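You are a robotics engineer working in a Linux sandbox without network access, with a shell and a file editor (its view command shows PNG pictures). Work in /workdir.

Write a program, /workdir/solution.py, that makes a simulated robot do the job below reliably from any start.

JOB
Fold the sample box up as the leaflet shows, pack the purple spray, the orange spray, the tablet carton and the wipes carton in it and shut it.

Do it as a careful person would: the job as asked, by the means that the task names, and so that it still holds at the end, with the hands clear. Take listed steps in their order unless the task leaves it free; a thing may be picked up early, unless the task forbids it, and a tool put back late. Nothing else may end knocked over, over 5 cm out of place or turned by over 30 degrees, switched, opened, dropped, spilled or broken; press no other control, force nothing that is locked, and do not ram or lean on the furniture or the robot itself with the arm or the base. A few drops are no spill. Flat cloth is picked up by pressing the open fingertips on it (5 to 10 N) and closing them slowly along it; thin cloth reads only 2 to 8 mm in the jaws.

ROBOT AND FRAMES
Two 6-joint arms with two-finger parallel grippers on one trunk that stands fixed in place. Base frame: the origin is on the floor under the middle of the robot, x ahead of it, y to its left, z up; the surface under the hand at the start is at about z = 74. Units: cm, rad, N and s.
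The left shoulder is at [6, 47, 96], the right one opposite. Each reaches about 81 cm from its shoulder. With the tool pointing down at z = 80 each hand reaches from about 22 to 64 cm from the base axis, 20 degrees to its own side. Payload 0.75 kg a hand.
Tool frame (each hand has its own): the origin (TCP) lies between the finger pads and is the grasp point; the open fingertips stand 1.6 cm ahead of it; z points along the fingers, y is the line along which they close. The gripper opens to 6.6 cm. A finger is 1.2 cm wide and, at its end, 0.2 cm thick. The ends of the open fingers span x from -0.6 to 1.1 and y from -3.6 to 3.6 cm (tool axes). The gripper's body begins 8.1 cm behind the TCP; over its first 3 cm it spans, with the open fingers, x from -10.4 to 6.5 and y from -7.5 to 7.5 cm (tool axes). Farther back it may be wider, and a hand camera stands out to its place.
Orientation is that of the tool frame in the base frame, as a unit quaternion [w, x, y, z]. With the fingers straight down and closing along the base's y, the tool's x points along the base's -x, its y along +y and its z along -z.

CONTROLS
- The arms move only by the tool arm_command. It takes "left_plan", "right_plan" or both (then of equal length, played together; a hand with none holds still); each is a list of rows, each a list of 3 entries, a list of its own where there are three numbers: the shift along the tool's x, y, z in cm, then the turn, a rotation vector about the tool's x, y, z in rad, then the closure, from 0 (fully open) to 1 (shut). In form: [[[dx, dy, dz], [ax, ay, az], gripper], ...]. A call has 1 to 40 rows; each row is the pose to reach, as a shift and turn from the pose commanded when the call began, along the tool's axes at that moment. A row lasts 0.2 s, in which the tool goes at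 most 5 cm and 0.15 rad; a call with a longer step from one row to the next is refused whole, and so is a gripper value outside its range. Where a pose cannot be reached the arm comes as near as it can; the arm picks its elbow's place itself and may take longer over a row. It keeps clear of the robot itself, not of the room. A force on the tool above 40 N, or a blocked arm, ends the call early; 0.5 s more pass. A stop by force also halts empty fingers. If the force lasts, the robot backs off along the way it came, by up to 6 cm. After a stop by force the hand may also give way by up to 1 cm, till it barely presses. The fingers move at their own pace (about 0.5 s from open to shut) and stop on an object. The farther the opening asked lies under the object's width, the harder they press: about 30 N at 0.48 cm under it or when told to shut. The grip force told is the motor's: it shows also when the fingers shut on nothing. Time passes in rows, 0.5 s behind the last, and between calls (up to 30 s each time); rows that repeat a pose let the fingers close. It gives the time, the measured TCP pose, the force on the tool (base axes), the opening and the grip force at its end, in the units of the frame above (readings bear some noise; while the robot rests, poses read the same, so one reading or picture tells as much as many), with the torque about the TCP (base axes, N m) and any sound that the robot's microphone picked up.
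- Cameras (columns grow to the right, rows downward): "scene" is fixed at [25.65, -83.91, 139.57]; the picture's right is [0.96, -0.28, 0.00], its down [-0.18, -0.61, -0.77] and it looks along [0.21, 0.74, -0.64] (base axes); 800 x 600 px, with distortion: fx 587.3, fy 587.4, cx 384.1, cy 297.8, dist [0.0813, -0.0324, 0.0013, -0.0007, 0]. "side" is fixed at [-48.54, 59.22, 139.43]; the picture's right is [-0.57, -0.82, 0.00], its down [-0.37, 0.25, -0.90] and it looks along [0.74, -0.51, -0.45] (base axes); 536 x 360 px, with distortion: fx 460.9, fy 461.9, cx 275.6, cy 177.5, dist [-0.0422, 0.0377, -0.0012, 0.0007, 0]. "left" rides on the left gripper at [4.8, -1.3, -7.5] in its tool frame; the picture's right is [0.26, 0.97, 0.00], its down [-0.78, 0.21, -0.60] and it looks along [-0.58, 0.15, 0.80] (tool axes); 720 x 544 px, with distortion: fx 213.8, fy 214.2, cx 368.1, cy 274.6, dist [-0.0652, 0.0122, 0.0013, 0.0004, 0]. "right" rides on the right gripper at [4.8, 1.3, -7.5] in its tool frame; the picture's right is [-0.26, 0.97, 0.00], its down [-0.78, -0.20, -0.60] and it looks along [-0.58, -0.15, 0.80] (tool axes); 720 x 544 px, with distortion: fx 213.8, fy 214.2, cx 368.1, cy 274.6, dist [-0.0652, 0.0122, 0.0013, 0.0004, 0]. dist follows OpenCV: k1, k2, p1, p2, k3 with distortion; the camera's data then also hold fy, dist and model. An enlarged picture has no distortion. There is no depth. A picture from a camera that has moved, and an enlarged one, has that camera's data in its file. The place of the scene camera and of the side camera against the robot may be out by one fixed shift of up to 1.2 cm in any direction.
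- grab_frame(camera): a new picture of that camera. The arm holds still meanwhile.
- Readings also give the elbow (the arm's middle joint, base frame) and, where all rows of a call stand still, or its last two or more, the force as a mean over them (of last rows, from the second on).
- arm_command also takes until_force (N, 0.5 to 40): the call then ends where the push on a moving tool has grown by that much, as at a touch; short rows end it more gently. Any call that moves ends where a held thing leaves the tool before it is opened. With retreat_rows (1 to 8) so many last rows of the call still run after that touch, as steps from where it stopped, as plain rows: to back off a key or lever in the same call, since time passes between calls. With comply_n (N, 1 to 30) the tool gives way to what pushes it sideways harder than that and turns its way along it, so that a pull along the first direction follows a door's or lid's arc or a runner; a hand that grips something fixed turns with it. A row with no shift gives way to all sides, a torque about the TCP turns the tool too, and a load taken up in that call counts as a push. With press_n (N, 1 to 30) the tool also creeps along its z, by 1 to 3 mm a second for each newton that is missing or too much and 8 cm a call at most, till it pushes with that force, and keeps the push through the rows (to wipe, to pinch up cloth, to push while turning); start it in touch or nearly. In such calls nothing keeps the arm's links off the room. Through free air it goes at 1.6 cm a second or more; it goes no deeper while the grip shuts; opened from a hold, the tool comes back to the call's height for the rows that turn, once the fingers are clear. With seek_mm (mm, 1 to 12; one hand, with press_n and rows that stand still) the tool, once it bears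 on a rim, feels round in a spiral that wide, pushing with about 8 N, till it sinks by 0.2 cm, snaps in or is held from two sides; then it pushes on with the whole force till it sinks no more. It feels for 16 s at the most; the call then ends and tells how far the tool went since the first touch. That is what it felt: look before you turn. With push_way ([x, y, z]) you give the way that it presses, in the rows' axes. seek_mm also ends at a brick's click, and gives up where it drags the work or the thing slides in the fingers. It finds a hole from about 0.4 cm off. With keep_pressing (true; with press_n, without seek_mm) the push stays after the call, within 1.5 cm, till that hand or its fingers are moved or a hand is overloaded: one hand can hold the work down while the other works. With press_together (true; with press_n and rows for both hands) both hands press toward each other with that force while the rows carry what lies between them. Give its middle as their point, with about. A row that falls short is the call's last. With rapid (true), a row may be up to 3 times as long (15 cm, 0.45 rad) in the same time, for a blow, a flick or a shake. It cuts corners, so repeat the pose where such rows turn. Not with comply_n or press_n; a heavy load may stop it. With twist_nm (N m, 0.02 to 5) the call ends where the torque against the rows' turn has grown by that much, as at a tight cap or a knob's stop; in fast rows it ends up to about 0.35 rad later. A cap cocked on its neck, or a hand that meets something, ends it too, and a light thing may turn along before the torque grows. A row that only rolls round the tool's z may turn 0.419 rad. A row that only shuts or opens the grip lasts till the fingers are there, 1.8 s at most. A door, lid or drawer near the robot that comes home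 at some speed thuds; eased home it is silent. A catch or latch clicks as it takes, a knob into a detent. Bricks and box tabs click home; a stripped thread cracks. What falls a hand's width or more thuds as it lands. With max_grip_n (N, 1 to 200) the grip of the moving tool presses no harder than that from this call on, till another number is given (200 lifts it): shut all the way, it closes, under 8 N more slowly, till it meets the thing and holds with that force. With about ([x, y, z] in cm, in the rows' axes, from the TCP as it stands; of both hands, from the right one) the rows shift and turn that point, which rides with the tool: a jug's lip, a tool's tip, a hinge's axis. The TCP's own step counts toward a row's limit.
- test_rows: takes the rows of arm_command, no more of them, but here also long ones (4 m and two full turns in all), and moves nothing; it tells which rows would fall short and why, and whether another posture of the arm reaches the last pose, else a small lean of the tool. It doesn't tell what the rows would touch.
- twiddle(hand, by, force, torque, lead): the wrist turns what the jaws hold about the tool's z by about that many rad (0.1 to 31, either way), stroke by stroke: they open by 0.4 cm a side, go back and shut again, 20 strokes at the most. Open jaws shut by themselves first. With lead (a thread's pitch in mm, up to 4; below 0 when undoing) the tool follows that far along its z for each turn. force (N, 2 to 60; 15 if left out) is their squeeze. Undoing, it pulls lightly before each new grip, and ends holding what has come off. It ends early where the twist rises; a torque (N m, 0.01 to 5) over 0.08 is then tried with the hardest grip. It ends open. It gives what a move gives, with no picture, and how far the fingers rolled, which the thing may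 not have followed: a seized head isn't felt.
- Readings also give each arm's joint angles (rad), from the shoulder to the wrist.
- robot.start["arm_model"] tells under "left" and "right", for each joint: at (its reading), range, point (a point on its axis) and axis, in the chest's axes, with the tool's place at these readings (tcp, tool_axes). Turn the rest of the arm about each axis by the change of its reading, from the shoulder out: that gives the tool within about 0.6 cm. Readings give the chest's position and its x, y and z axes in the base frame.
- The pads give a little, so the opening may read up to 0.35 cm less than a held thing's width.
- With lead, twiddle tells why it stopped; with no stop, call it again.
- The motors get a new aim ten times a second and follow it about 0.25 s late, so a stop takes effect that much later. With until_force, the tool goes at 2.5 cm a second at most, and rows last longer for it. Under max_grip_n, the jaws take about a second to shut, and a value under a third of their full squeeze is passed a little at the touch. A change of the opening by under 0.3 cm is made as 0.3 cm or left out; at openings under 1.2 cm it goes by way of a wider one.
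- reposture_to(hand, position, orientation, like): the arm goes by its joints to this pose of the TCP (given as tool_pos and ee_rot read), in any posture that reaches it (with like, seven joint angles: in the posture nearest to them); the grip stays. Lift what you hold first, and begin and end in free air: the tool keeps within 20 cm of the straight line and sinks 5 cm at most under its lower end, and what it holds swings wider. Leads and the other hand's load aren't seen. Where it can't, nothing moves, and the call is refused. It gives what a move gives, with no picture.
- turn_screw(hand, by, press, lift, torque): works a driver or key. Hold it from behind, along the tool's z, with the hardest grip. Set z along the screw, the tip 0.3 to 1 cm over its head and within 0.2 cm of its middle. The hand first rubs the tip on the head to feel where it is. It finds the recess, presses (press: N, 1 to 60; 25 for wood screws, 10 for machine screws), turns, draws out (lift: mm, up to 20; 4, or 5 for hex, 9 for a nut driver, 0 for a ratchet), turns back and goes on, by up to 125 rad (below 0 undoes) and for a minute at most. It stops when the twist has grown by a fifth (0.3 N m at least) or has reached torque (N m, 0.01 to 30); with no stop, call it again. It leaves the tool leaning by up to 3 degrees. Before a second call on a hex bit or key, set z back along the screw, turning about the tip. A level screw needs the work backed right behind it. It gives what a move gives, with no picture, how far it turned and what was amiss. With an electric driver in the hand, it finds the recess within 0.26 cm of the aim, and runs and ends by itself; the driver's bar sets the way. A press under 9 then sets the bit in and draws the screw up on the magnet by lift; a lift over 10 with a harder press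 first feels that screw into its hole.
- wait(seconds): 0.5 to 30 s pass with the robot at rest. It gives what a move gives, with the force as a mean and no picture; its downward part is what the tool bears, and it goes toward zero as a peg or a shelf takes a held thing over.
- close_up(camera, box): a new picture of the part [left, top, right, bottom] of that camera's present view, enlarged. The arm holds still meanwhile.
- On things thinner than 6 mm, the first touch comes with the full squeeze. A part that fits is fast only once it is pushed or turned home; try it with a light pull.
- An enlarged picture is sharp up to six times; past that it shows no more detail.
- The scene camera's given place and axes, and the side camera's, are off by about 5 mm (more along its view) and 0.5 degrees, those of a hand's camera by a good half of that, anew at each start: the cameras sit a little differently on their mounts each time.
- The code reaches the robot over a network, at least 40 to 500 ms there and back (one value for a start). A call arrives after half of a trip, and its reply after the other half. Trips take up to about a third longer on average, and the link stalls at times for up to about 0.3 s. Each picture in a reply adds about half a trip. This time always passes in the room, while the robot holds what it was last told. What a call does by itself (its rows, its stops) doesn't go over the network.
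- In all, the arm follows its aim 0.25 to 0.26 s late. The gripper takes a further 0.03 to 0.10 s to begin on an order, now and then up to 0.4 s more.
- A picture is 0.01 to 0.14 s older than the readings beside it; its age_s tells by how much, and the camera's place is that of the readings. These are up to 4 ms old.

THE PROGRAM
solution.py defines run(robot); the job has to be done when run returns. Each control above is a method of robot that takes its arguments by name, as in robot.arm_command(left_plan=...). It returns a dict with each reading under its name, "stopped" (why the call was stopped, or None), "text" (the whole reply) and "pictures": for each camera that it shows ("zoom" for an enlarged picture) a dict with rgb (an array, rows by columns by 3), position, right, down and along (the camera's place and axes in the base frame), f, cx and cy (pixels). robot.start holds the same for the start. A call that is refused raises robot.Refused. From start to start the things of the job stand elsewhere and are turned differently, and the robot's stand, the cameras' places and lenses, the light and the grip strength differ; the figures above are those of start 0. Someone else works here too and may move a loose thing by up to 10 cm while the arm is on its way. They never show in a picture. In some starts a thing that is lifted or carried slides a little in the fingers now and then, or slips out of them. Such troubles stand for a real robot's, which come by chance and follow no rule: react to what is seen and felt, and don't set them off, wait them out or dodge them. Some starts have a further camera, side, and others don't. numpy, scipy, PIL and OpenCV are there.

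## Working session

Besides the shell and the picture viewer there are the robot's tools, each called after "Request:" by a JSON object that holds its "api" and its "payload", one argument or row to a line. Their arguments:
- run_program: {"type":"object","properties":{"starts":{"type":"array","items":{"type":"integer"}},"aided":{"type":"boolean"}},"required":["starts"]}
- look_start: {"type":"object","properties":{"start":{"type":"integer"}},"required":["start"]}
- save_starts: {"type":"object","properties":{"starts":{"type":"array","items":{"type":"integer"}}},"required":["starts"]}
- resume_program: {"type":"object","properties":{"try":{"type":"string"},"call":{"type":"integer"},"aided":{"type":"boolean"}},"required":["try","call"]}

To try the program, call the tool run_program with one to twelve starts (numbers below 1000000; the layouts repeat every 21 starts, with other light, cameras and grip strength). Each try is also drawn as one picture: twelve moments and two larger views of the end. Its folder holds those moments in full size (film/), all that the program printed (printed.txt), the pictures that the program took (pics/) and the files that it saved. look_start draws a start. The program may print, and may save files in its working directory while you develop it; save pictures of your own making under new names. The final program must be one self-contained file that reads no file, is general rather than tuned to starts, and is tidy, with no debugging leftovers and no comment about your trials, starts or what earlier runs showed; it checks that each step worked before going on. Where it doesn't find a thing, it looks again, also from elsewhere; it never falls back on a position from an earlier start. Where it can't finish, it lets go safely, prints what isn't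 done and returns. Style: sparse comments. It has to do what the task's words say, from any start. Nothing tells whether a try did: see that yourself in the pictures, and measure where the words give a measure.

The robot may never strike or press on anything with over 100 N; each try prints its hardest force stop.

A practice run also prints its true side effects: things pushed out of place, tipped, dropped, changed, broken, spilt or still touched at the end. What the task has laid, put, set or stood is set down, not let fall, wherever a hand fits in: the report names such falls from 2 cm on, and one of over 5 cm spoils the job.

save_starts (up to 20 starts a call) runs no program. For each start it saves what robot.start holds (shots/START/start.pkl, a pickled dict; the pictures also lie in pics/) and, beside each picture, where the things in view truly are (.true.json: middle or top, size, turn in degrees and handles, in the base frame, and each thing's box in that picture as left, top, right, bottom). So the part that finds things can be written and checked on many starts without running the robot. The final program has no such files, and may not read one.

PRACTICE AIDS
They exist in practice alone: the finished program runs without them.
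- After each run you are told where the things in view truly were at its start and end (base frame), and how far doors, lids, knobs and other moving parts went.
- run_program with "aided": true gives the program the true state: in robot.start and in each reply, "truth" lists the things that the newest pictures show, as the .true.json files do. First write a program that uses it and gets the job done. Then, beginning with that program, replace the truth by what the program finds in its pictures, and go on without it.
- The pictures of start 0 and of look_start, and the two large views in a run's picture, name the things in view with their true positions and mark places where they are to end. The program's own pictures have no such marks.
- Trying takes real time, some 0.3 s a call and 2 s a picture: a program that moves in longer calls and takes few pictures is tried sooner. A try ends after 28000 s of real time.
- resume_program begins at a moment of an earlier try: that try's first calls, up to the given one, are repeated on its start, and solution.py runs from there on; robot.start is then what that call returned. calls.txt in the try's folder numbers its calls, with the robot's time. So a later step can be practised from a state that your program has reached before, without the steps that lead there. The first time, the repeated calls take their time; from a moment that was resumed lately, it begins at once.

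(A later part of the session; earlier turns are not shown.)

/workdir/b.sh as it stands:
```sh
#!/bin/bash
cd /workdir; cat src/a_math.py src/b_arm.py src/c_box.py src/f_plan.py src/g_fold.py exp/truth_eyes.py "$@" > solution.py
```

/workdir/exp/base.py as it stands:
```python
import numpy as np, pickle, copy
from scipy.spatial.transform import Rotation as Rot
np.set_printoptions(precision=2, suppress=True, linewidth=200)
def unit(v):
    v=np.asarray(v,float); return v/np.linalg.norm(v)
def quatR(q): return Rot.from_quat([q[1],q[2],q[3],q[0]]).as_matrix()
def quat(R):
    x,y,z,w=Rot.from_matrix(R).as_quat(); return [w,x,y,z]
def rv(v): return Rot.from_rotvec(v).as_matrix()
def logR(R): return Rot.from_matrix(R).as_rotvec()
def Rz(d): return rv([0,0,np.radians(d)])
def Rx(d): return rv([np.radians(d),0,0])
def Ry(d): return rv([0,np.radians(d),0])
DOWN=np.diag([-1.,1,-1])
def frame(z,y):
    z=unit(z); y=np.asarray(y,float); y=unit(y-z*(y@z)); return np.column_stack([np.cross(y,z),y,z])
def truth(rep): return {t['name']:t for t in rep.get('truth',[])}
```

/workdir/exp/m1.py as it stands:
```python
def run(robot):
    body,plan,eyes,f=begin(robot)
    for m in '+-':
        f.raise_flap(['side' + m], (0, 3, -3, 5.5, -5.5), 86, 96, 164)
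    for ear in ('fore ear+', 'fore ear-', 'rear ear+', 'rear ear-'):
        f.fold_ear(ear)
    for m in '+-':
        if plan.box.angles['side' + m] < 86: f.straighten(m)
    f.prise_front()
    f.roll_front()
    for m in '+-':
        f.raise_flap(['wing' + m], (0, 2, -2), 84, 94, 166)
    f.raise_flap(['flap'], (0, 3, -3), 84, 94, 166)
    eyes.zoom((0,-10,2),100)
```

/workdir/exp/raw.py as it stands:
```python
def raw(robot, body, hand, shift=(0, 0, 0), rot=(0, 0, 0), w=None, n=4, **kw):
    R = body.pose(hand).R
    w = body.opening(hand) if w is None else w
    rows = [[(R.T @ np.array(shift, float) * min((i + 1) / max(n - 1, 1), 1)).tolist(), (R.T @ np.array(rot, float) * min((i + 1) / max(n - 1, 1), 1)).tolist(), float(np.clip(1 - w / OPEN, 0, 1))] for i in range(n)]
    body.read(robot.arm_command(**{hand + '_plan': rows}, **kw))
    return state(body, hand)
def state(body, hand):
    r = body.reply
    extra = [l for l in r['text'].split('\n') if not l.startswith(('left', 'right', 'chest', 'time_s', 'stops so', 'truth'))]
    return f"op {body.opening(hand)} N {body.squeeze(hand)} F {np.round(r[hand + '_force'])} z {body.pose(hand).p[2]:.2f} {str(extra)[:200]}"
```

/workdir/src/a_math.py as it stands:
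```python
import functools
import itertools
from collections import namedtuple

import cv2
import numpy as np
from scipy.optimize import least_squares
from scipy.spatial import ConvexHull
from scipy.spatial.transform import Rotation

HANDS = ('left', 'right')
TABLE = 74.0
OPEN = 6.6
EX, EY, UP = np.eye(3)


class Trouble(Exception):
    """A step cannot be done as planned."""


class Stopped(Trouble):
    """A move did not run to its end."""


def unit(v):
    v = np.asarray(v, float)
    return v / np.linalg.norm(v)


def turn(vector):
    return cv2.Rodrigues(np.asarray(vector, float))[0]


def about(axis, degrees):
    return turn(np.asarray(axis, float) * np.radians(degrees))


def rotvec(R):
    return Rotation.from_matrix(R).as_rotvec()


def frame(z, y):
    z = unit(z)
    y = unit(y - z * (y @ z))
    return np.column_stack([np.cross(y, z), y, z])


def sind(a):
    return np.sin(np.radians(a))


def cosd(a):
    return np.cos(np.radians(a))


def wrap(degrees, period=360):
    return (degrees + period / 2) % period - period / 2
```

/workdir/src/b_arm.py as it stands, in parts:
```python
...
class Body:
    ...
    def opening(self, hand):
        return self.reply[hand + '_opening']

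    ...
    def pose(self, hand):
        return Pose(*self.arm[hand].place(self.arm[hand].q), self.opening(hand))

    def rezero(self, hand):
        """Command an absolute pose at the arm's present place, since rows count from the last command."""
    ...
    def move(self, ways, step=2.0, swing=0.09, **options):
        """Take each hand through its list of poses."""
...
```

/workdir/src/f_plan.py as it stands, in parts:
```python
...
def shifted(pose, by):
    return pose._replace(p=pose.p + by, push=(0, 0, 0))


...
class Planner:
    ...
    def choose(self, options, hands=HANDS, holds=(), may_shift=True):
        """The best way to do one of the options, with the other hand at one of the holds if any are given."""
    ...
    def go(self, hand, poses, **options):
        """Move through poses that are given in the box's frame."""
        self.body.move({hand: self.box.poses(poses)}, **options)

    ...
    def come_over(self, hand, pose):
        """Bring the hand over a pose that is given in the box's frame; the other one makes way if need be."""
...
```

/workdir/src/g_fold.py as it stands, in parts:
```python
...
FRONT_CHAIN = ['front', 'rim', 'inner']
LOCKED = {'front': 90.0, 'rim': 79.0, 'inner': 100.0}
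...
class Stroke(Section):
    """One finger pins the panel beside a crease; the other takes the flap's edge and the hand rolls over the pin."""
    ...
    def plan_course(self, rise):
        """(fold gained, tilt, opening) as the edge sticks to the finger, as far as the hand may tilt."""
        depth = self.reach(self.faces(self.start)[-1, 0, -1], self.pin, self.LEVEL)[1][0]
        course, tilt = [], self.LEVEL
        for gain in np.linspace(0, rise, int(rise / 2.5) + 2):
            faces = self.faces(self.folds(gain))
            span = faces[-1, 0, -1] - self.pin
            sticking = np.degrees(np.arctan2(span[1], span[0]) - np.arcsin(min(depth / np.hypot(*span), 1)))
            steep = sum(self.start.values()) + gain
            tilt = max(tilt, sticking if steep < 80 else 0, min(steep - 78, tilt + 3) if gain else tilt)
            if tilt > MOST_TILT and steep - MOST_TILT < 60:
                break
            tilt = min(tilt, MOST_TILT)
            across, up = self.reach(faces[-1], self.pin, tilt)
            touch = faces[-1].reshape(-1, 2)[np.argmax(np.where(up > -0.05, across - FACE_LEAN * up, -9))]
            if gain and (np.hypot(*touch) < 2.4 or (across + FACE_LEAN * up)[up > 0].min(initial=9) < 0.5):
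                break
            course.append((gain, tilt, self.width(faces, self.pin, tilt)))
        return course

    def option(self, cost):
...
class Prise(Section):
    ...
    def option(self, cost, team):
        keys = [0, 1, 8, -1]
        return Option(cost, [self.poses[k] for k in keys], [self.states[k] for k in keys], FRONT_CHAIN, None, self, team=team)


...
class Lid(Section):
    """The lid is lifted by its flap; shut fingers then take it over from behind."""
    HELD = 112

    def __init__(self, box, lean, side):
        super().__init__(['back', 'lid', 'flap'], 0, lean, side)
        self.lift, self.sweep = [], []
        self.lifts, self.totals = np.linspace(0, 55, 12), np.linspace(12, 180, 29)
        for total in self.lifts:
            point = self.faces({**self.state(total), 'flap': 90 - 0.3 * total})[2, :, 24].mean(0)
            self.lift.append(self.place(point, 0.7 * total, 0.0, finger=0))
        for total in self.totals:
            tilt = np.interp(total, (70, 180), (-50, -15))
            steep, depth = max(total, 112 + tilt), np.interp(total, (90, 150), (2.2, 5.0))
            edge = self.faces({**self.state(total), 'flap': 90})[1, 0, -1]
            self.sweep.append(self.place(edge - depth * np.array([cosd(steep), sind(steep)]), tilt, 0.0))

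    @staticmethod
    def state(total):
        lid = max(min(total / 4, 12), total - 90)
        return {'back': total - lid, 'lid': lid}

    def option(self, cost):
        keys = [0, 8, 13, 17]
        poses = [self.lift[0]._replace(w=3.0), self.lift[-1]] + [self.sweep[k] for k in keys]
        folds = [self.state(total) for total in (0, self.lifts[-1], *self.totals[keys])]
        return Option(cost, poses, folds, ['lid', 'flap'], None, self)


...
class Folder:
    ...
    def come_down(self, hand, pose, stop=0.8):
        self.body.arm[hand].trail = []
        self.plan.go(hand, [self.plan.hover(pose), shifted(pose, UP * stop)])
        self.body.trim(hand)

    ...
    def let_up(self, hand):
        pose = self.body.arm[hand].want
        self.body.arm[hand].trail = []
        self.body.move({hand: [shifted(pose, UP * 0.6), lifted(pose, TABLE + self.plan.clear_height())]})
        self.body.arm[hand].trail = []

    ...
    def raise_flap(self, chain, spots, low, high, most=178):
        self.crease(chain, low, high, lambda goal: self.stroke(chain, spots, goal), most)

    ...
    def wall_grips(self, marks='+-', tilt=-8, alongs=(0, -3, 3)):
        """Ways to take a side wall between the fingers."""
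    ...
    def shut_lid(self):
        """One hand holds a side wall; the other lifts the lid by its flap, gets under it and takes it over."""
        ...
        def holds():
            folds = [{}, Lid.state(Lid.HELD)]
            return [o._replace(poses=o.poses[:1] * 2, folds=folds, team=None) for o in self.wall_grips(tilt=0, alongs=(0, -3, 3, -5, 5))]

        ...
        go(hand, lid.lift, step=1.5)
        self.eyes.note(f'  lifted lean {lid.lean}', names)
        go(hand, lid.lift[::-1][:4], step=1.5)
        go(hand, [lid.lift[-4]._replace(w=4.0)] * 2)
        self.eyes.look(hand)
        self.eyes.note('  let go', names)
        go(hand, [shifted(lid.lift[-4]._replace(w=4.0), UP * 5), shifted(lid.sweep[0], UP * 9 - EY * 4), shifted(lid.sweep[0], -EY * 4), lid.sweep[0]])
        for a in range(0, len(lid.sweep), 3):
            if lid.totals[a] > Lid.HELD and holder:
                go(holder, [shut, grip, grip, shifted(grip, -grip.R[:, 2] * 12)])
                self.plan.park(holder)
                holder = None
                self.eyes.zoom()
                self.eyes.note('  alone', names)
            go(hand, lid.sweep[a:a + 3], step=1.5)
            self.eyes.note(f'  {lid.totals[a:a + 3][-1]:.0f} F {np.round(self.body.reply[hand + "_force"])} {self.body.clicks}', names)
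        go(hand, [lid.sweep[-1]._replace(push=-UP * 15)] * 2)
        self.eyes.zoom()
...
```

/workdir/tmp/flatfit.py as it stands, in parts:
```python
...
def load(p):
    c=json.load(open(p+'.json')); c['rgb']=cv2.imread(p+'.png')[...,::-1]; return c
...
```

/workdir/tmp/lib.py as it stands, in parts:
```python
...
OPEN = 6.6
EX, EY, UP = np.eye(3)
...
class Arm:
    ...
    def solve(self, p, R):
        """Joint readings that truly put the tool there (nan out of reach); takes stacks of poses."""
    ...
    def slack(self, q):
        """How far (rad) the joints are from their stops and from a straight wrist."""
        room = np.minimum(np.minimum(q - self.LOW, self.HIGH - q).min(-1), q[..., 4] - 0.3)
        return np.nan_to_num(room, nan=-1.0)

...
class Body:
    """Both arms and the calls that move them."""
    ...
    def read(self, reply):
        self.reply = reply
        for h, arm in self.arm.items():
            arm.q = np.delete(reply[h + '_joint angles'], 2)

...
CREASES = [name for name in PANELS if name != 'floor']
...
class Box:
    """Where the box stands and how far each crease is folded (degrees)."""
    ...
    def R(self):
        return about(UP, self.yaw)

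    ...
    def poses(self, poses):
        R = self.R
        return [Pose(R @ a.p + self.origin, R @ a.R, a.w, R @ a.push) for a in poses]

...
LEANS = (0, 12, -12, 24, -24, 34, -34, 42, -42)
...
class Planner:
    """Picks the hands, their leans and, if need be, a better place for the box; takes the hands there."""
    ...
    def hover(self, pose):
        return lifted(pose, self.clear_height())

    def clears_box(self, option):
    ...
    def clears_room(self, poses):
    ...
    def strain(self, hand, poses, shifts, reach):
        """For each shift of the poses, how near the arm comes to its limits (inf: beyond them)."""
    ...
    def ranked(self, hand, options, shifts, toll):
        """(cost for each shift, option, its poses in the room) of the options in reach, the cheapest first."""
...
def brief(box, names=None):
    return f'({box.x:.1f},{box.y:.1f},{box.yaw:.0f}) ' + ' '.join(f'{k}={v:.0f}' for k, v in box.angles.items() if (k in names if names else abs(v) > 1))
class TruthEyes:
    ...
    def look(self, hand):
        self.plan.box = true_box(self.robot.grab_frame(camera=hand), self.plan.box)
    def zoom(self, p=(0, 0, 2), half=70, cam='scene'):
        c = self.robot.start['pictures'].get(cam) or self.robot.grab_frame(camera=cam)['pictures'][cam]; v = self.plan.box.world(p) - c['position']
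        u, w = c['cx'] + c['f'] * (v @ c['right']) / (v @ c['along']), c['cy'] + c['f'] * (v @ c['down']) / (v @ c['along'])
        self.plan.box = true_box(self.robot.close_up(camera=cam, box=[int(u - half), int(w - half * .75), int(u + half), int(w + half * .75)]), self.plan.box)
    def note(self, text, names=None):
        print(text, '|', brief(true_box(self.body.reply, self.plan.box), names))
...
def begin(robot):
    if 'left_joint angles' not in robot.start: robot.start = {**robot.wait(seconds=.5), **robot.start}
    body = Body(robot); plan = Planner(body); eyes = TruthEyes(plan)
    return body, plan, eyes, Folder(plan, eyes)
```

Request:
{"api": "run_program", "payload": {
  "starts": [9],
  "aided": true
}}

```text
start 9: the program crashed; ended at 275 s after 236 calls; force stops 0; side effects: none; picture: runs/045_start9/film.png
truly, at the start (base frame, cm): sample box middle [38.3, -8.9, 74.1], turned 176.0 degrees; purple spray middle [27.6, 26.2, 76.1], turned -92.0 degrees; sample box inside top [38.3, -9.1, 74.3], turned 176.0 degrees; orange spray middle [27.4, 19.8, 76.1], turned -92.0 degrees; tablet carton middle [50.3, 14.1, 75.1], turned 4.0 degrees; wipes carton middle [51.7, 25.2, 75.0], turned 37.0 degrees; bottle rest middle [27.4, 23.0, 74.6], turned -92.0 degrees; sample box right side middle [26.3, -8.1, 74.1], turned to 0.0 degrees (shut 90.0, open 0.0); sample box right front ear middle [27.0, 2.6, 74.1], turned to -0.0 degrees (shut 90.0, open 0.0); sample box inner wall middle [39.4, 7.0, 74.1], turned to 0.0 degrees (shut 90.0, open 0.0); sample box right back ear middle [25.6, -18.6, 74.1], turned to 0.0 degrees (shut 90.0, open 0.0); sample box front wall middle [39.0, 1.6, 74.1], turned to -0.0 degrees (shut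 90.0, open 0.0); sample box wall top middle [39.2, 4.4, 74.1], turned to -0.0 degrees (shut 90.0, open 0.0); sample box back wall middle [37.6, -19.5, 74.1], turned to -0.0 degrees (shut 90.0, open 0.0); sample box left side middle [50.3, -9.7, 74.1], turned to 0.0 degrees (shut 90.0, open 0.0); sample box right lid wing middle [25.9, -29.1, 74.1], turned to 0.0 degrees (shut 90.0, open 0.0)
truly, at the end (base frame, cm): sample box middle [37.2, -9.2, 74.1], turned 179.0 degrees; purple spray middle [27.6, 26.2, 76.1], turned -92.0 degrees; sample box inside top [37.2, -9.4, 74.3], turned 179.0 degrees; orange spray middle [27.4, 19.8, 76.1], turned -92.0 degrees; tablet carton middle [50.3, 14.1, 75.1], turned 4.0 degrees; wipes carton middle [51.7, 25.2, 75.0], turned 37.0 degrees; sample box right side middle [27.4, -9.1, 76.6], turned to 85.5 degrees (shut 90.0, open 0.0); sample box right front ear middle [25.9, 1.2, 76.4], turned to -34.4 degrees (shut 90.0, open 0.0); sample box right back ear middle [25.7, -19.1, 76.4], turned to -34.5 degrees (shut 90.0, open 0.0); sample box front wall middle [37.4, 1.3, 74.2], turned to 0.0 degrees (shut 90.0, open 0.0); sample box back wall middle [37.0, -19.8, 74.1], turned to -0.0 degrees (shut 90.0, open 0.0); sample box wall top middle [37.4, 4.1, 74.2], turned to 0.1 degrees (shut 90.0, open 0.0); sample box left side middle [47.0, -9.4, 76.6], turned to 86.8 degrees (shut 90.0, open 0.0); sample box inner wall middle [37.4, 6.8, 74.2], turned to -0.0 degrees (shut 90.0, open 0.0); sample box left front ear middle [48.9, 0.7, 76.5], turned to -36.8 degrees (shut 90.0, open 0.0); sample box right lid wing middle [25.8, -30.0, 74.2], turned to 0.0 degrees (shut 90.0, open 0.0)
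truly, parts that move: sample box right side turns from 90 (shut) to 0 (open) degrees: 0 at the start, 0 to 159.7 on the way, 85.5 at the end; sample box right front ear turns from 90 (shut) to 0 (open) degrees: -0 at the start, -73.7 to 0.3 on the way, -34.4 at the end; sample box inner wall turns from 90 (shut) to 0 (open) degrees: 0 at the start, 0 to 0 on the way, -0 at the end; sample box right back ear turns from 90 (shut) to 0 (open) degrees: 0 at the start, -73.6 to 1.3 on the way, -34.5 at the end; sample box front wall turns from 90 (shut) to 0 (open) degrees: -0 at the start, -0 to 0.9 on the way, 0 at the end; sample box wall top turns from 90 (shut) to 0 (open) degrees: -0 at the start, -0.1 to 0.1 on the way, 0.1 at the end; sample box back wall turns from 90 (shut) to 0 (open) degrees: -0 at the start, -0.2 to 0.1 on the way, -0 at the end; sample box left side turns from 90 (shut) to 0 (open) degrees: 0 at the start, 0 to 159.8 on the way, 86.8 at the end
right lean 0 plan 62 5/6.1/5N 24/5.96/10N 39/5.77/8N 60/5.29/5N | (31.3,-10.9,0) side+=26
right lean 0 plan 130 128/1.33(1.67)/0N | (30.7,-10.9,0) side+=68
right lean 0 plan 162 160/1.44(1.42)/10N | (30.6,-10.9,0) side+=88
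right lean -12 plan 62 4/5.7/6N 22/5.33/11N 34/5.18/8N 53/4.92/5N | (39.6,-10.3,-4) side-=24
right lean -12 plan 130 127/1.29(1.58)/0N | (40.4,-10.1,-4) side-=67
right lean -12 plan 162 160/1.33(1.42)/10N | (36.9,-9.6,-1) side-=86
right lean 0 plan 86 86/4.48(4.56)/0N | (36.9,-9.5,-1) side-=86
right lean 0 plan 86 90/4.44(4.56)/1N | (36.9,-9.4,-1) side-=86
right lean 0 plan 86 86/4.25(4.56)/0N | (37.2,-9.4,-1) side-=86
right lean 0 plan 86 86/4.51(4.56)/0N | (37.0,-9.3,-1) side-=86
right lean 0 plan 86 86/4.37(4.56)/0N | (37.2,-9.2,-1) side-=86
Traceback (most recent call last):
  File "solution.py", line 1138, in run
    f.raise_flap(['side' + m], (0, 3, -3, 5.5, -5.5), 86, 96, 164)
    ~~~~~~~~~~~~^^^^^^^^^^^^^^^^^^^^^^^^^^^^^^^^^^^^^^^^^^^^^^^^^^
  File "solution.py", line 946, in raise_flap
    self.crease(chain, low, high, lambda goal: self.stroke(chain, spots, goal), most)
    ~~~~~~~~~~~^^^^^^^^^^^^^^^^^^^^^^^^^^^^^^^^^^^^^^^^^^^^^^^^^^^^^^^^^^^^^^^^^^^^^^
  File "solution.py", line 943, in crease
    raise Trouble(f'the {chain[0]} does not stay up')
<run_path>.Trouble: the side- does not stay up
```

```bash
cd /workdir && python3 - <<'E'
p='src/g_fold.py'; s=open(p).read()
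s=s.replace("min(steep - 78, tilt + 3) if gain else tilt)","steep - 78)")
open(p,'w').write(s)
E
sed -i 's/86, 96, 164/83, 99, 164/; s/< 86: f.str/< 84: f.str/' exp/m1.py; cat lib.sh; ./lib.sh; cat tmp/t1.py | head -20
cat > tmp/t2.py <<'E'
exec(open('/workdir/tmp/lib.py').read())
import pickle
class Rb:
    start=pickle.load(open('/workdir/shots/9/start.pkl','rb'))
body=Body(Rb); plan=Planner(body); f=Folder(plan,None)
plan.home=Box(38.3,-8.9,-4); plan.table_edge=22
A={n:90. for n in CREASES}; A.update(LOCKED); A.update(back=0.,lid=0.); A['rear ear+']=A['rear ear-']=80.
plan.box=Box(38.3,-6.9,-4,A)
opts=[Lid(plan.box,lean,side).option((lean/30)**2) for lean in LEANS for side in (1,-1)]
z=np.zeros((1,3))
for o in opts:
    pl=plan.box.poses([plan.hover(o.poses[0]),*o.poses,plan.hover(o.poses[-1])])
    arm=body.arm['right']; q=arm.solve(np.array([a.p for a in pl]),np.array([a.R for a in pl]))
    print(o.args.lean,o.args.side,plan.clears_box(o),plan.clears_room(pl),plan.strain('right',pl,z,57),np.round(arm.slack(q),2),np.round(np.abs(np.diff(q,axis=0)).max(),1))
folds=[{},Lid.state(Lid.HELD)]
H=[o._replace(poses=o.poses[:1]*2,folds=folds,team=None) for o in f.wall_grips(tilt=0,alongs=(0,-3,3,-5,5))]
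r=plan.ranked('left',H,z,0); print(len(H),len(r),sum(plan.clears_box(o) for _,o,_ in r))
E
python3 tmp/t2.py
```

```text
#!/bin/bash
cd /workdir; cat src/[a-z]_*.py exp/truth_eyes.py > tmp/lib.py
exec(open('/workdir/tmp/lib.py').read())
import pickle
class R: 
    start=pickle.load(open('/workdir/shots/9/start.pkl','rb'))
body=Body(R); plan=Planner(body); eyes=TruthEyes(plan); f=Folder(plan,eyes)
for goal in (45,):
 for yaw in (14,):
  plan.box=Box(37.9,-7.6,yaw).folded({'side+':68,'side-':73,'fore ear+':79,'fore ear-':76,'rear ear+':81,'rear ear-':81})
  strokes = [(rank, Stroke(plan.box, ['rim','inner'], along, lean, side, goal)) for rank, along in enumerate((0,5.3,-5.3)) for lean in LEANS for side in (1, -1)]
  ops=[s.option(0.1 * rank + (s.lean / 30) ** 2) for rank, s in strokes]
  for h in HANDS:
    try: c=plan.choose(ops,[h]); s=c.option.args; print(goal,yaw,c.hand,c.shift,s.along,s.lean,s.side,np.array(s.course[-1]))
    except Trouble as e: print(goal,yaw,h,e)
plan.box=Box(37.9,-7.6,14).folded({'side+':68,'side-':73,'fore ear+':79,'fore ear-':76,'rear ear+':81,'rear ear-':81})
sh=plan.places(); print(len(sh), sh.min(0), sh.max(0))
for h in HANDS:
    r=plan.ranked(h,ops,sh,0); print(h,len(r),[(o.args.along,o.args.lean,o.args.side,round(c.min(),1),sh[c.argmin()][:2],plan.clears_box(o)) for c,o,p in r[:5]])
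print(np.array(ops[0].args.course)[::3], ops[0].args.pin)
0 1 True True [inf] [0.36 0.3  0.48 0.62 0.53 0.05 0.13 0.13] 5.9
0 -1 True True [inf] [0.49 0.31 0.48 0.62 0.63 0.48 0.41 0.41] 2.1
12 1 True True [inf] [0.25 0.05 0.62 0.56 0.42 0.11 0.13 0.13] 5.7
12 -1 True True [inf] [0.26 0.06 0.62 0.56 0.43 0.21 0.14 0.14] 2.5
-12 1 True True [inf] [0.25 0.23 0.33 0.62 0.42 0.02 0.09 0.09] 6.0
-12 -1 True True [0.] [0.72 0.56 0.32 0.61 0.84 0.74 0.68 0.68] 1.9
24 1 False True [inf] [ 0.06 -0.07  0.75  0.52  0.25 -0.11 -0.14 -0.14] 4.8
24 -1 False True [inf] [ 0.06 -0.07  0.75  0.53  0.26 -0.09 -0.13 -0.13] 3.0
-24 1 False True [inf] [ 0.19  0.17  0.17  0.53  0.34 -0.01  0.08  0.08] 6.0
-24 -1 False True [0.49] [0.8  0.68 0.17 0.52 0.84 0.84 0.72 0.72] 1.7
34 1 False True [inf] [ 0.06  0.11  0.84  0.43  0.22 -0.15 -0.08 -0.08] 5.4
34 -1 False True [inf] [ 0.05  0.1   0.84  0.44  0.21 -0.17 -0.09 -0.09] 5.4
-34 1 False True [inf] [ 0.17  0.14  0.04  0.45  0.3  -0.03  0.09  0.09] 6.1
-34 -1 False True [inf] [0.69 0.57 0.04 0.44 0.67 0.7  0.59 0.59] 1.6
42 1 False True [inf] [0.2  0.33 0.9  0.38 0.   0.05 0.11 0.11] 5.4
42 -1 False True [inf] [0.19 0.12 0.89 0.38 0.04 0.04 0.1  0.1 ] 5.7
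-42 1 False True [inf] [ 0.15  0.13 -0.05  0.37  0.27 -0.05  0.11  0.11] 6.1
-42 -1 False False [inf] [ 0.59  0.47 -0.05  0.36  0.53  0.54  0.48  0.48] 1.6
180 38 0
```

```bash
cd /workdir && cat >> tmp/t2.py <<'E'
for held in (80,90,100,112,125):
    folds=[{},Lid.state(held),{}]
    H=[o._replace(poses=o.poses[:1]*3,folds=folds,team=None,args=k) for k,o in zip(itertools.product('+-',(0,-3,3,-5,5),LEANS,(1,-1)),f.wall_grips(tilt=0,alongs=(0,-3,3,-5,5)))]
    r=plan.ranked('left',H,z,0); print(held,len(r),[(o.args,round(c[0],1)) for c,o,_ in r if plan.clears_box(o)][:8])
E
python3 tmp/t2.py | tail -5
```

```text
80 38 [(('-', 3, 12, 1), np.float64(0.4)), (('-', 3, 12, -1), np.float64(0.6)), (('-', 3, 24, 1), np.float64(0.6)), (('-', 3, 24, -1), np.float64(0.6)), (('-', 0, 24, 1), np.float64(0.7)), (('-', 0, 24, -1), np.float64(0.8)), (('-', 5, 0, 1), np.float64(1.1)), (('-', 5, 0, -1), np.float64(1.4))]
90 38 [(('-', 3, 12, 1), np.float64(0.4)), (('-', 3, 24, 1), np.float64(0.6)), (('-', 3, 24, -1), np.float64(0.6)), (('-', 0, 24, 1), np.float64(0.7)), (('-', 5, 0, 1), np.float64(1.1)), (('-', -3, 34, 1), np.float64(1.4)), (('-', 0, 34, -1), np.float64(1.5)), (('-', 0, 12, 1), np.float64(1.5))]
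100 38 [(('-', 3, 12, 1), np.float64(0.4)), (('-', 3, 24, 1), np.float64(0.6)), (('-', 5, 0, 1), np.float64(1.1)), (('-', 0, 34, 1), np.float64(1.6)), (('-', 0, 42, -1), np.float64(2.6)), (('-', 0, 42, 1), np.float64(2.6)), (('-', -3, 42, 1), np.float64(2.6))]
112 38 [(('-', 3, 24, 1), np.float64(0.6)), (('-', 0, 42, 1), np.float64(2.6))]
125 38 []
```

```bash
cd /workdir && python3 - <<'E'
p='src/g_fold.py'; s=open(p).read()
s=s.replace("HELD = 112","HELD = 100").replace("folds = [{}, Lid.state(Lid.HELD)]","folds = [{}, Lid.state(Lid.HELD), {}]").replace("o.poses[:1] * 2, folds=folds","o.poses[:1] * 3, folds=folds")
s=s.replace("go(holder, [shut, grip, grip, shifted(grip, -grip.R[:, 2] * 12)])","go(holder, [shut, grip, grip, shifted(grip, -grip.R[:, 2] * 6), shifted(grip, EY * 8 - grip.R[:, 2] * 12)])")
s=s.replace("if lid.totals[a] > Lid.HELD and holder:","if lid.totals[a:a + 3][-1] > Lid.HELD + 2 and holder:")
open(p,'w').write(s)
E
./b.sh exp/m1.py && python3 mock.py 9 2>&1 | tail -1
```

```text
mock ok 688.5999999999998 243
```

Request:
{"api": "run_program", "payload": {
  "starts": [9],
  "aided": true
}}

```text
start 9: the program crashed; ended at 225 s after 229 calls; force stops 8, the hardest at 44 N; side effects: none; picture: runs/046_start9/film.png
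truly, at the start (base frame, cm): sample box middle [38.3, -8.9, 74.1], turned 176.0 degrees; purple spray middle [27.6, 26.2, 76.1], turned -92.0 degrees; sample box inside top [38.3, -9.1, 74.3], turned 176.0 degrees; orange spray middle [27.4, 19.8, 76.1], turned -92.0 degrees; tablet carton middle [50.3, 14.1, 75.1], turned 4.0 degrees; wipes carton middle [51.7, 25.2, 75.0], turned 37.0 degrees; bottle rest middle [27.4, 23.0, 74.6], turned -92.0 degrees; sample box right side middle [26.3, -8.1, 74.1], turned to 0.0 degrees (shut 90.0, open 0.0); sample box right front ear middle [27.0, 2.6, 74.1], turned to -0.0 degrees (shut 90.0, open 0.0); sample box inner wall middle [39.4, 7.0, 74.1], turned to 0.0 degrees (shut 90.0, open 0.0); sample box right back ear middle [25.6, -18.6, 74.1], turned to 0.0 degrees (shut 90.0, open 0.0); sample box front wall middle [39.0, 1.6, 74.1], turned to -0.0 degrees (shut 90.0, open 0.0); sample box wall top middle [39.2, 4.4, 74.1], turned to -0.0 degrees (shut 90.0, open 0.0); sample box back wall middle [37.6, -19.5, 74.1], turned to -0.0 degrees (shut 90.0, open 0.0); sample box left side middle [50.3, -9.7, 74.1], turned to 0.0 degrees (shut 90.0, open 0.0); sample box right lid wing middle [25.9, -29.1, 74.1], turned to 0.0 degrees (shut 90.0, open 0.0)
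truly, at the end (base frame, cm): sample box middle [40.7, -9.1, 74.2], turned 176.0 degrees; purple spray middle [27.6, 26.2, 76.1], turned -92.0 degrees; sample box inside top [40.7, -9.2, 74.3], turned 176.0 degrees; orange spray middle [27.4, 19.8, 76.1], turned -92.0 degrees; tablet carton middle [50.3, 14.1, 75.1], turned 4.0 degrees; wipes carton middle [51.7, 25.2, 75.0], turned 37.0 degrees; sample box right back ear middle [28.0, -18.8, 74.2], turned to 0.0 degrees (shut 90.0, open 0.0); sample box right side middle [28.7, -8.3, 74.2], turned to 0.4 degrees (shut 90.0, open 0.0); sample box back wall middle [40.0, -19.6, 74.2], turned to -0.0 degrees (shut 90.0, open 0.0); sample box right lid wing middle [28.4, -29.3, 74.2], turned to 0.0 degrees (shut 90.0, open 0.0); sample box right front ear middle [29.4, 2.4, 74.2], turned to 0.9 degrees (shut 90.0, open 0.0); sample box lid middle [39.4, -29.7, 74.1], turned to 0.0 degrees (shut 90.0, open 0.0); sample box front wall middle [41.4, 1.5, 74.2], turned to -0.0 degrees (shut 90.0, open 0.0); sample box left side middle [50.6, -9.7, 76.6], turned to 83.2 degrees (shut 90.0, open 0.0); sample box left back ear middle [50.5, -20.2, 76.5], turned to -10.5 degrees (shut 90.0, open 0.0); sample box wall top middle [41.6, 4.2, 74.1], turned to 0.0 degrees (shut 90.0, open 0.0)
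truly, parts that move: sample box right side turns from 90 (shut) to 0 (open) degrees: 0 at the start, 0 to 0.4 on the way, 0.4 at the end; sample box right front ear turns from 90 (shut) to 0 (open) degrees: -0 at the start, -0 to 1.1 on the way, 0.9 at the end; sample box inner wall turns from 90 (shut) to 0 (open) degrees: 0 at the start, 0 to 0 on the way, 0 at the end; sample box right back ear turns from 90 (shut) to 0 (open) degrees: 0 at the start, 0 to 0 on the way, 0 at the end; sample box front wall turns from 90 (shut) to 0 (open) degrees: -0 at the start, -0 to 0.2 on the way, -0 at the end; sample box wall top turns from 90 (shut) to 0 (open) degrees: -0 at the start, -0 to -0 on the way, 0 at the end; sample box back wall turns from 90 (shut) to 0 (open) degrees: -0 at the start, -0.1 to 0.1 on the way, -0 at the end; sample box left side turns from 90 (shut) to 0 (open) degrees: 0 at the start, 0 to 147.8 on the way, 83.2 at the end
right lean 0 plan 62 5/6.22/6N 24/6.07/12N 39/5.88/8N 60/5.33/5N | (31.8,-10.6,0) side+=27
right lean 0 plan 130 132/1.41(1.67)/0N | (31.5,-10.6,0) side+=70
right lean 0 plan 162 148/1.55(1.42)/9N | (31.3,-10.6,0) side+=84
a move was stopped: stopped in row 2 (right hand): the force on the tool passed its limit at 43 N (the readings are from after the stop); the commanded pose is now the measured one
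a move was stopped: stopped in row 2 (right hand): the force on the tool passed its limit at 44 N (the readings are from after the stop); the commanded pose is now the measured one
a move was stopped: stopped in row 2 (right hand): the force on the tool passed its limit at 40 N (the readings are from after the stop); the commanded pose is now the measured one
a move was stopped: stopped in row 2 (right hand): the force on the tool passed its limit at 41 N (the readings are from after the stop); the commanded pose is now the measured one
a move was stopped: stopped in row 2 (right hand): the force on the tool passed its limit at 40 N (the readings are from after the stop); the commanded pose is now the measured one
a move was stopped: stopped in row 2 (right hand): the force on the tool passed its limit at 44 N (the readings are from after the stop); the commanded pose is now the measured one
a move was stopped: stopped in row 2 (right hand): the force on the tool passed its limit at 40 N (the readings are from after the stop); the commanded pose is now the measured one
a move was stopped: stopped in row 2 (right hand): the force on the tool passed its limit at 40 N (the readings are from after the stop); the commanded pose is now the measured one
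Traceback (most recent call last):
  File "solution.py", line 1138, in run
    f.raise_flap(['side' + m], (0, 3, -3, 5.5, -5.5), 83, 99, 164)
    ~~~~~~~~~~~~^^^^^^^^^^^^^^^^^^^^^^^^^^^^^^^^^^^^^^^^^^^^^^^^^^
  File "solution.py", line 946, in raise_flap
    self.crease(chain, low, high, lambda goal: self.stroke(chain, spots, goal), most)
    ~~~~~~~~~~~^^^^^^^^^^^^^^^^^^^^^^^^^^^^^^^^^^^^^^^^^^^^^^^^^^^^^^^^^^^^^^^^^^^^^^
  File "solution.py", line 943, in crease
    raise Trouble(f'the {chain[0]} does not stay up')
<run_path>.Trouble: the side- does not stay up
```

```bash
cd /workdir && sed -n '72,112p' runs/046_start9/calls.txt | cut -c1-60 | paste - - - - ; ls runs/046_start9/pics | head -30 | tr '\n' ' '
```

```text
72 96.7 s arm_command	73 96.8 s grab_frame	74 97.0 s test_rows	75 98.6 s arm_command
76 98.7 s test_rows	77 101.5 s arm_command	78 101.6 s test_rows	79 103.4 s arm_command
80 103.5 s grab_frame	81 104.9 s reposture_to	82 105.0 s test_rows	83 106.0 s arm_command
84 106.2 s grab_frame	85 106.3 s test_rows	86 107.9 s arm_command	87 108.0 s test_rows
88 109.6 s arm_command	89 109.7 s test_rows	90 111.5 s arm_command	91 111.6 s grab_frame
92 112.9 s reposture_to	93 113.0 s test_rows	94 119.4 s arm_command	95 119.5 s grab_frame
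96 119.7 s test_rows	97 121.3 s arm_command	98 121.4 s test_rows	99 123.4 s arm_command
100 123.5 s test_rows	101 124.5 s arm_command	102 125.3 s reposture_to	103 125.4 s test_rows
104 126.4 s arm_command	105 127.2 s reposture_to	106 127.3 s test_rows	107 131.1 s arm_command
108 131.2 s grab_frame	109 132.4 s reposture_to	110 132.5 s test_rows	111 133.5 s arm_command
112 133.6 s grab_frame			
000_left.json 000_left.png 000_right.json 000_right.png 000_scene.json 000_scene.png 000_side.json 000_side.png 008_right.json 008_right.png 016_right.json 016_right.png 021_right.json 021_right.png 042_right.json 042_right.png 047_right.json 047_right.png 062_right.json 062_right.png 066_right.json 066_right.png 080_right.json 080_right.png 085_right.json 085_right.png 093_right.json 093_right.png 097_right.json 097_right.png 
```

View /workdir/runs/046_start9/film.png

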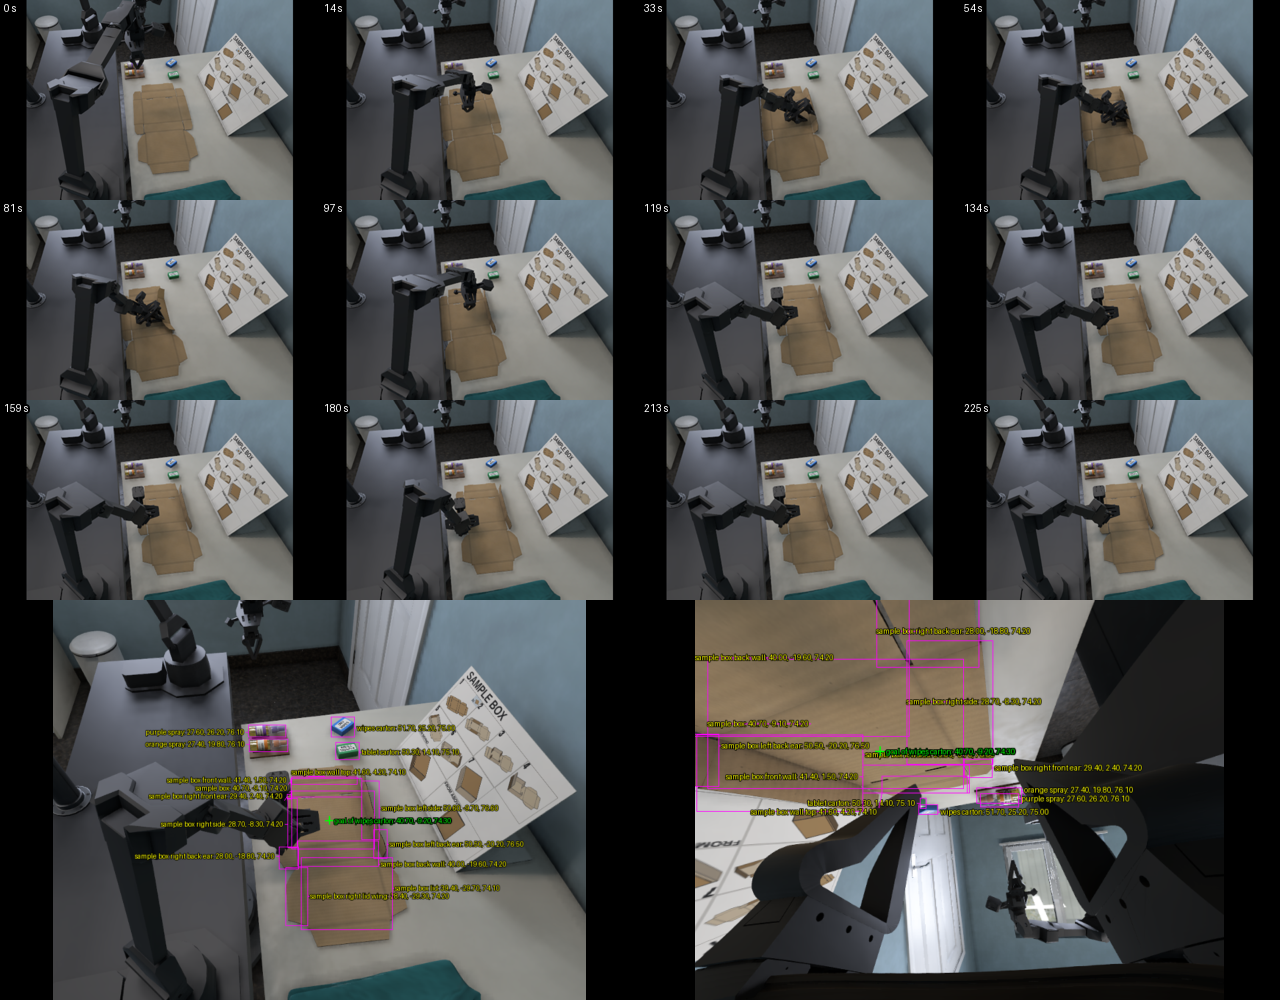

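```bash
cd /workdir && cat > exp/m9.py <<'E'
BOX=(40.7,-9.1,-4)
FORCES=1
def run(robot):
    body,plan,eyes,f=begin(robot)
    eyes.look('right')
    h='right'
    ops=[Stroke(plan.box,['side-'],al,lean,side,160).option(0.1*r+(lean/30)**2) for r,al in enumerate((0,3,-3,5.5,-5.5)) for lean in LEANS for side in (1,-1)]
    c=plan.choose(ops,may_shift=False); s=c.option.args; print(s.along,s.lean,s.side,brief(plan.box))
    plan.come_over(h,c.option.poses[0]); f.come_down(h,s.pose(s.LEVEL,OPEN))
    print(body.arm[h].q, body.reply[h+'_force'], body.reply[h+'_ft_torque'])
    try:
        for F in (0,5,10,15,21):
            plan.go(h,[s.pose(s.LEVEL,OPEN,F)]*2,step=.5)
        plan.go(h,[s.pose(s.LEVEL,s.course[0][2],21)._replace(w=4.5)],max_grip_n=8)
    except Trouble as e: print(e)
    print(body.arm[h].q,body.reply[h+'_force'], body.reply[h+'_ft_torque'],body.opening(h))
E
./b.sh exp/raw.py exp/m9.py
```

```text
(no output)
```

Request:
{"api": "resume_program", "payload": {
  "try": "046_start9",
  "call": 94,
  "aided": true
}}

```text
start 9: the program ran to its end; ended at 131 s after 18 calls; force stops 1, the hardest at 41 N; side effects: sample box is still touched; sample box right side is still touched; picture: runs/047_start9/film.png
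truly, at the start (base frame, cm): sample box middle [38.3, -8.9, 74.1], turned 176.0 degrees; purple spray middle [27.6, 26.2, 76.1], turned -92.0 degrees; sample box inside top [38.3, -9.1, 74.3], turned 176.0 degrees; orange spray middle [27.4, 19.8, 76.1], turned -92.0 degrees; tablet carton middle [50.3, 14.1, 75.1], turned 4.0 degrees; wipes carton middle [51.7, 25.2, 75.0], turned 37.0 degrees; bottle rest middle [27.4, 23.0, 74.6], turned -92.0 degrees; sample box right side middle [26.3, -8.1, 74.1], turned to 0.0 degrees (shut 90.0, open 0.0); sample box right front ear middle [27.0, 2.6, 74.1], turned to -0.0 degrees (shut 90.0, open 0.0); sample box inner wall middle [39.4, 7.0, 74.1], turned to 0.0 degrees (shut 90.0, open 0.0); sample box right back ear middle [25.6, -18.6, 74.1], turned to 0.0 degrees (shut 90.0, open 0.0); sample box front wall middle [39.0, 1.6, 74.1], turned to -0.0 degrees (shut 90.0, open 0.0); sample box wall top middle [39.2, 4.4, 74.1], turned to -0.0 degrees (shut 90.0, open 0.0); sample box back wall middle [37.6, -19.5, 74.1], turned to -0.0 degrees (shut 90.0, open 0.0); sample box left side middle [50.3, -9.7, 74.1], turned to 0.0 degrees (shut 90.0, open 0.0); sample box right lid wing middle [25.9, -29.1, 74.1], turned to 0.0 degrees (shut 90.0, open 0.0)
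truly, at the end (base frame, cm): sample box middle [39.1, -9.6, 74.2], turned 177.0 degrees; purple spray middle [27.6, 26.2, 76.1], turned -92.0 degrees; sample box inside top [39.1, -9.8, 74.3], turned 177.0 degrees; orange spray middle [27.4, 19.8, 76.1], turned -92.0 degrees; tablet carton middle [50.3, 14.1, 75.1], turned 4.0 degrees; wipes carton middle [51.7, 25.2, 75.0], turned 37.0 degrees; sample box right back ear middle [26.6, -19.5, 74.2], turned to 0.0 degrees (shut 90.0, open 0.0); sample box right side middle [27.1, -9.0, 74.2], turned to 0.0 degrees (shut 90.0, open 0.0); sample box back wall middle [38.6, -20.2, 74.2], turned to -0.0 degrees (shut 90.0, open 0.0); sample box right lid wing middle [27.0, -29.9, 74.2], turned to 0.0 degrees (shut 90.0, open 0.0); sample box right front ear middle [27.7, 1.7, 74.2], turned to 1.0 degrees (shut 90.0, open 0.0); sample box lid middle [38.1, -30.2, 74.1], turned to 0.0 degrees (shut 90.0, open 0.0); sample box front wall middle [39.7, 0.9, 74.2], turned to 0.0 degrees (shut 90.0, open 0.0); sample box left side middle [49.1, -10.1, 76.6], turned to 83.4 degrees (shut 90.0, open 0.0); sample box left back ear middle [49.0, -20.6, 76.5], turned to -10.5 degrees (shut 90.0, open 0.0); sample box wall top middle [39.8, 3.7, 74.2], turned to 0.0 degrees (shut 90.0, open 0.0)
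truly, parts that move: sample box right side turns from 90 (shut) to 0 (open) degrees: 0 at the start, 0 to 0 on the way, 0 at the end; sample box right front ear turns from 90 (shut) to 0 (open) degrees: -0 at the start, -0 to 1.1 on the way, 1 at the end; sample box inner wall turns from 90 (shut) to 0 (open) degrees: 0 at the start, 0 to 0 on the way, 0 at the end; sample box right back ear turns from 90 (shut) to 0 (open) degrees: 0 at the start, 0 to 0 on the way, 0 at the end; sample box front wall turns from 90 (shut) to 0 (open) degrees: -0 at the start, -0 to 0.2 on the way, 0 at the end; sample box wall top turns from 90 (shut) to 0 (open) degrees: -0 at the start, -0 to -0 on the way, 0 at the end; sample box back wall turns from 90 (shut) to 0 (open) degrees: -0 at the start, -0.1 to 0.1 on the way, -0 at the end; sample box left side turns from 90 (shut) to 0 (open) degrees: 0 at the start, 0 to 147.8 on the way, 83.4 at the end
-5.5 -42 1 (39.3,-9.7,-3) side+=83 rear ear+=-10
[ 0.73  0.46  2.38  2.16  0.56 -2.82] [-7.3, -5.6, 8.0] [-0.42, -0.04, -0.07]
   F right [ 2.  2. 17.] exp [ 3.  7. 14.] push [ 0.  0. -5.] off [0.17 0.05 0.22] lag [-1.  1.  1. -1. -1. -1.] bias [ 0.78 -0.05 -3.59]
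   F right [-3.  1. 18.] exp [ 3.  7. 19.] push [  0.   0. -10.] off [0.07 0.01 0.15] lag [-1.  1.  1. -1. -1. -1.] bias [ 0.78 -0.05 -3.59]
   F right [ 2.  1. 30.] exp [ 3.  7. 24.] push [  0.   0. -15.] off [0.13 0.01 0.16] lag [-1.  1.  1. -1. -1. -1.] bias [ 0.78 -0.05 -3.59]
   F right [ 2.  1. 36.] exp [ 3.  7. 30.] push [  0.   0. -21.] off [ 0.12 -0.04  0.14] lag [-1.  1.  1. -1. -1. -1.] bias [ 0.78 -0.05 -3.59]
   F right [2. 2. 0.] exp [-17. -10.  29.] push [  0.   0. -21.] off [-0.2   0.1   0.19] lag [-1.  1. -1. -1. -1.  1.] bias [ 0.78 -0.05 -3.59]
a move was stopped: stopped in row 2 (right hand): the force on the tool passed its limit at 41 N (the readings are from after the stop); the commanded pose is now the measured one
[ 0.72  0.49  2.38  2.22  0.58 -2.86] [1.9, 2.2, 0.0] [-0.37, -0.04, 0.0] 6.14
```

```bash
cd /workdir
cat > exp/m8.py <<'E'
BOX=(37.6,-7.0,-3)
ANGLES={'side+':90,'side-':90,'fore ear+':90,'fore ear-':90,'rear ear+':78,'rear ear-':78}
def run(robot):
    body,plan,eyes,f=begin(robot)
    body.rezero('left')
    a=body.pose('left')._replace(w=0.3)
    body.move({'left':[a]*3},max_grip_n=10)
    for F,d in ((12,0),(18,.2)):
        body.move({'left':[a._replace(p=a.p-UP*d,push=-UP*F)]*2},max_grip_n=10)
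    a=body.pose('left')
    body.move({'left':[a._replace(w=0.3),a._replace(w=2.5),a._replace(w=2.5)]},max_grip_n=200)
    eyes.note(f'open {body.clicks}',FRONT_CHAIN)
    body.rezero('right')
    f.let_up('left'); f.let_up('right'); eyes.look('left')
    for m in '+-':
        f.raise_flap(['wing' + m], (0, 2, -2), 84, 94, 166)
    f.raise_flap(['flap'], (0, 3, -3), 84, 94, 166)
    eyes.zoom((0,-10,2),100)
    f.shut_lid()
E
./b.sh exp/raw.py exp/m8.py
cat > exp/m10.py <<'E'
BOX=(37.6,-7.0,-3)
ANGLES={'side+':90,'side-':90,'fore ear+':90,'fore ear-':90,'rear ear+':78,'rear ear-':78,'wing+':88,'wing-':88,'flap':88,**LOCKED}
def run(robot):
    body,plan,eyes,f=begin(robot)
    f.shut_lid()
E
./b.sh exp/raw.py exp/m10.py; python3 mock.py 9 2>&1 | tail -4 | cut -c1-150; ./b.sh exp/raw.py exp/m8.py
```

```text
  180 F [0 0 0] 0 | (37.6,-7.0,-3) back=0 lid=0 flap=88 rear ear+=78 rear ear-=78 wing+=88 wing-=88
  pressed 0 | (37.6,-7.0,-3) back=0 lid=0 flap=88 rear ear+=78 rear ear-=78 wing+=88 wing-=88
lid | (37.6,-7.0,-3) back=0 lid=0 flap=88 rear ear+=78 rear ear-=78 wing+=88 wing-=88
mock ok 76.19999999999999 31
```

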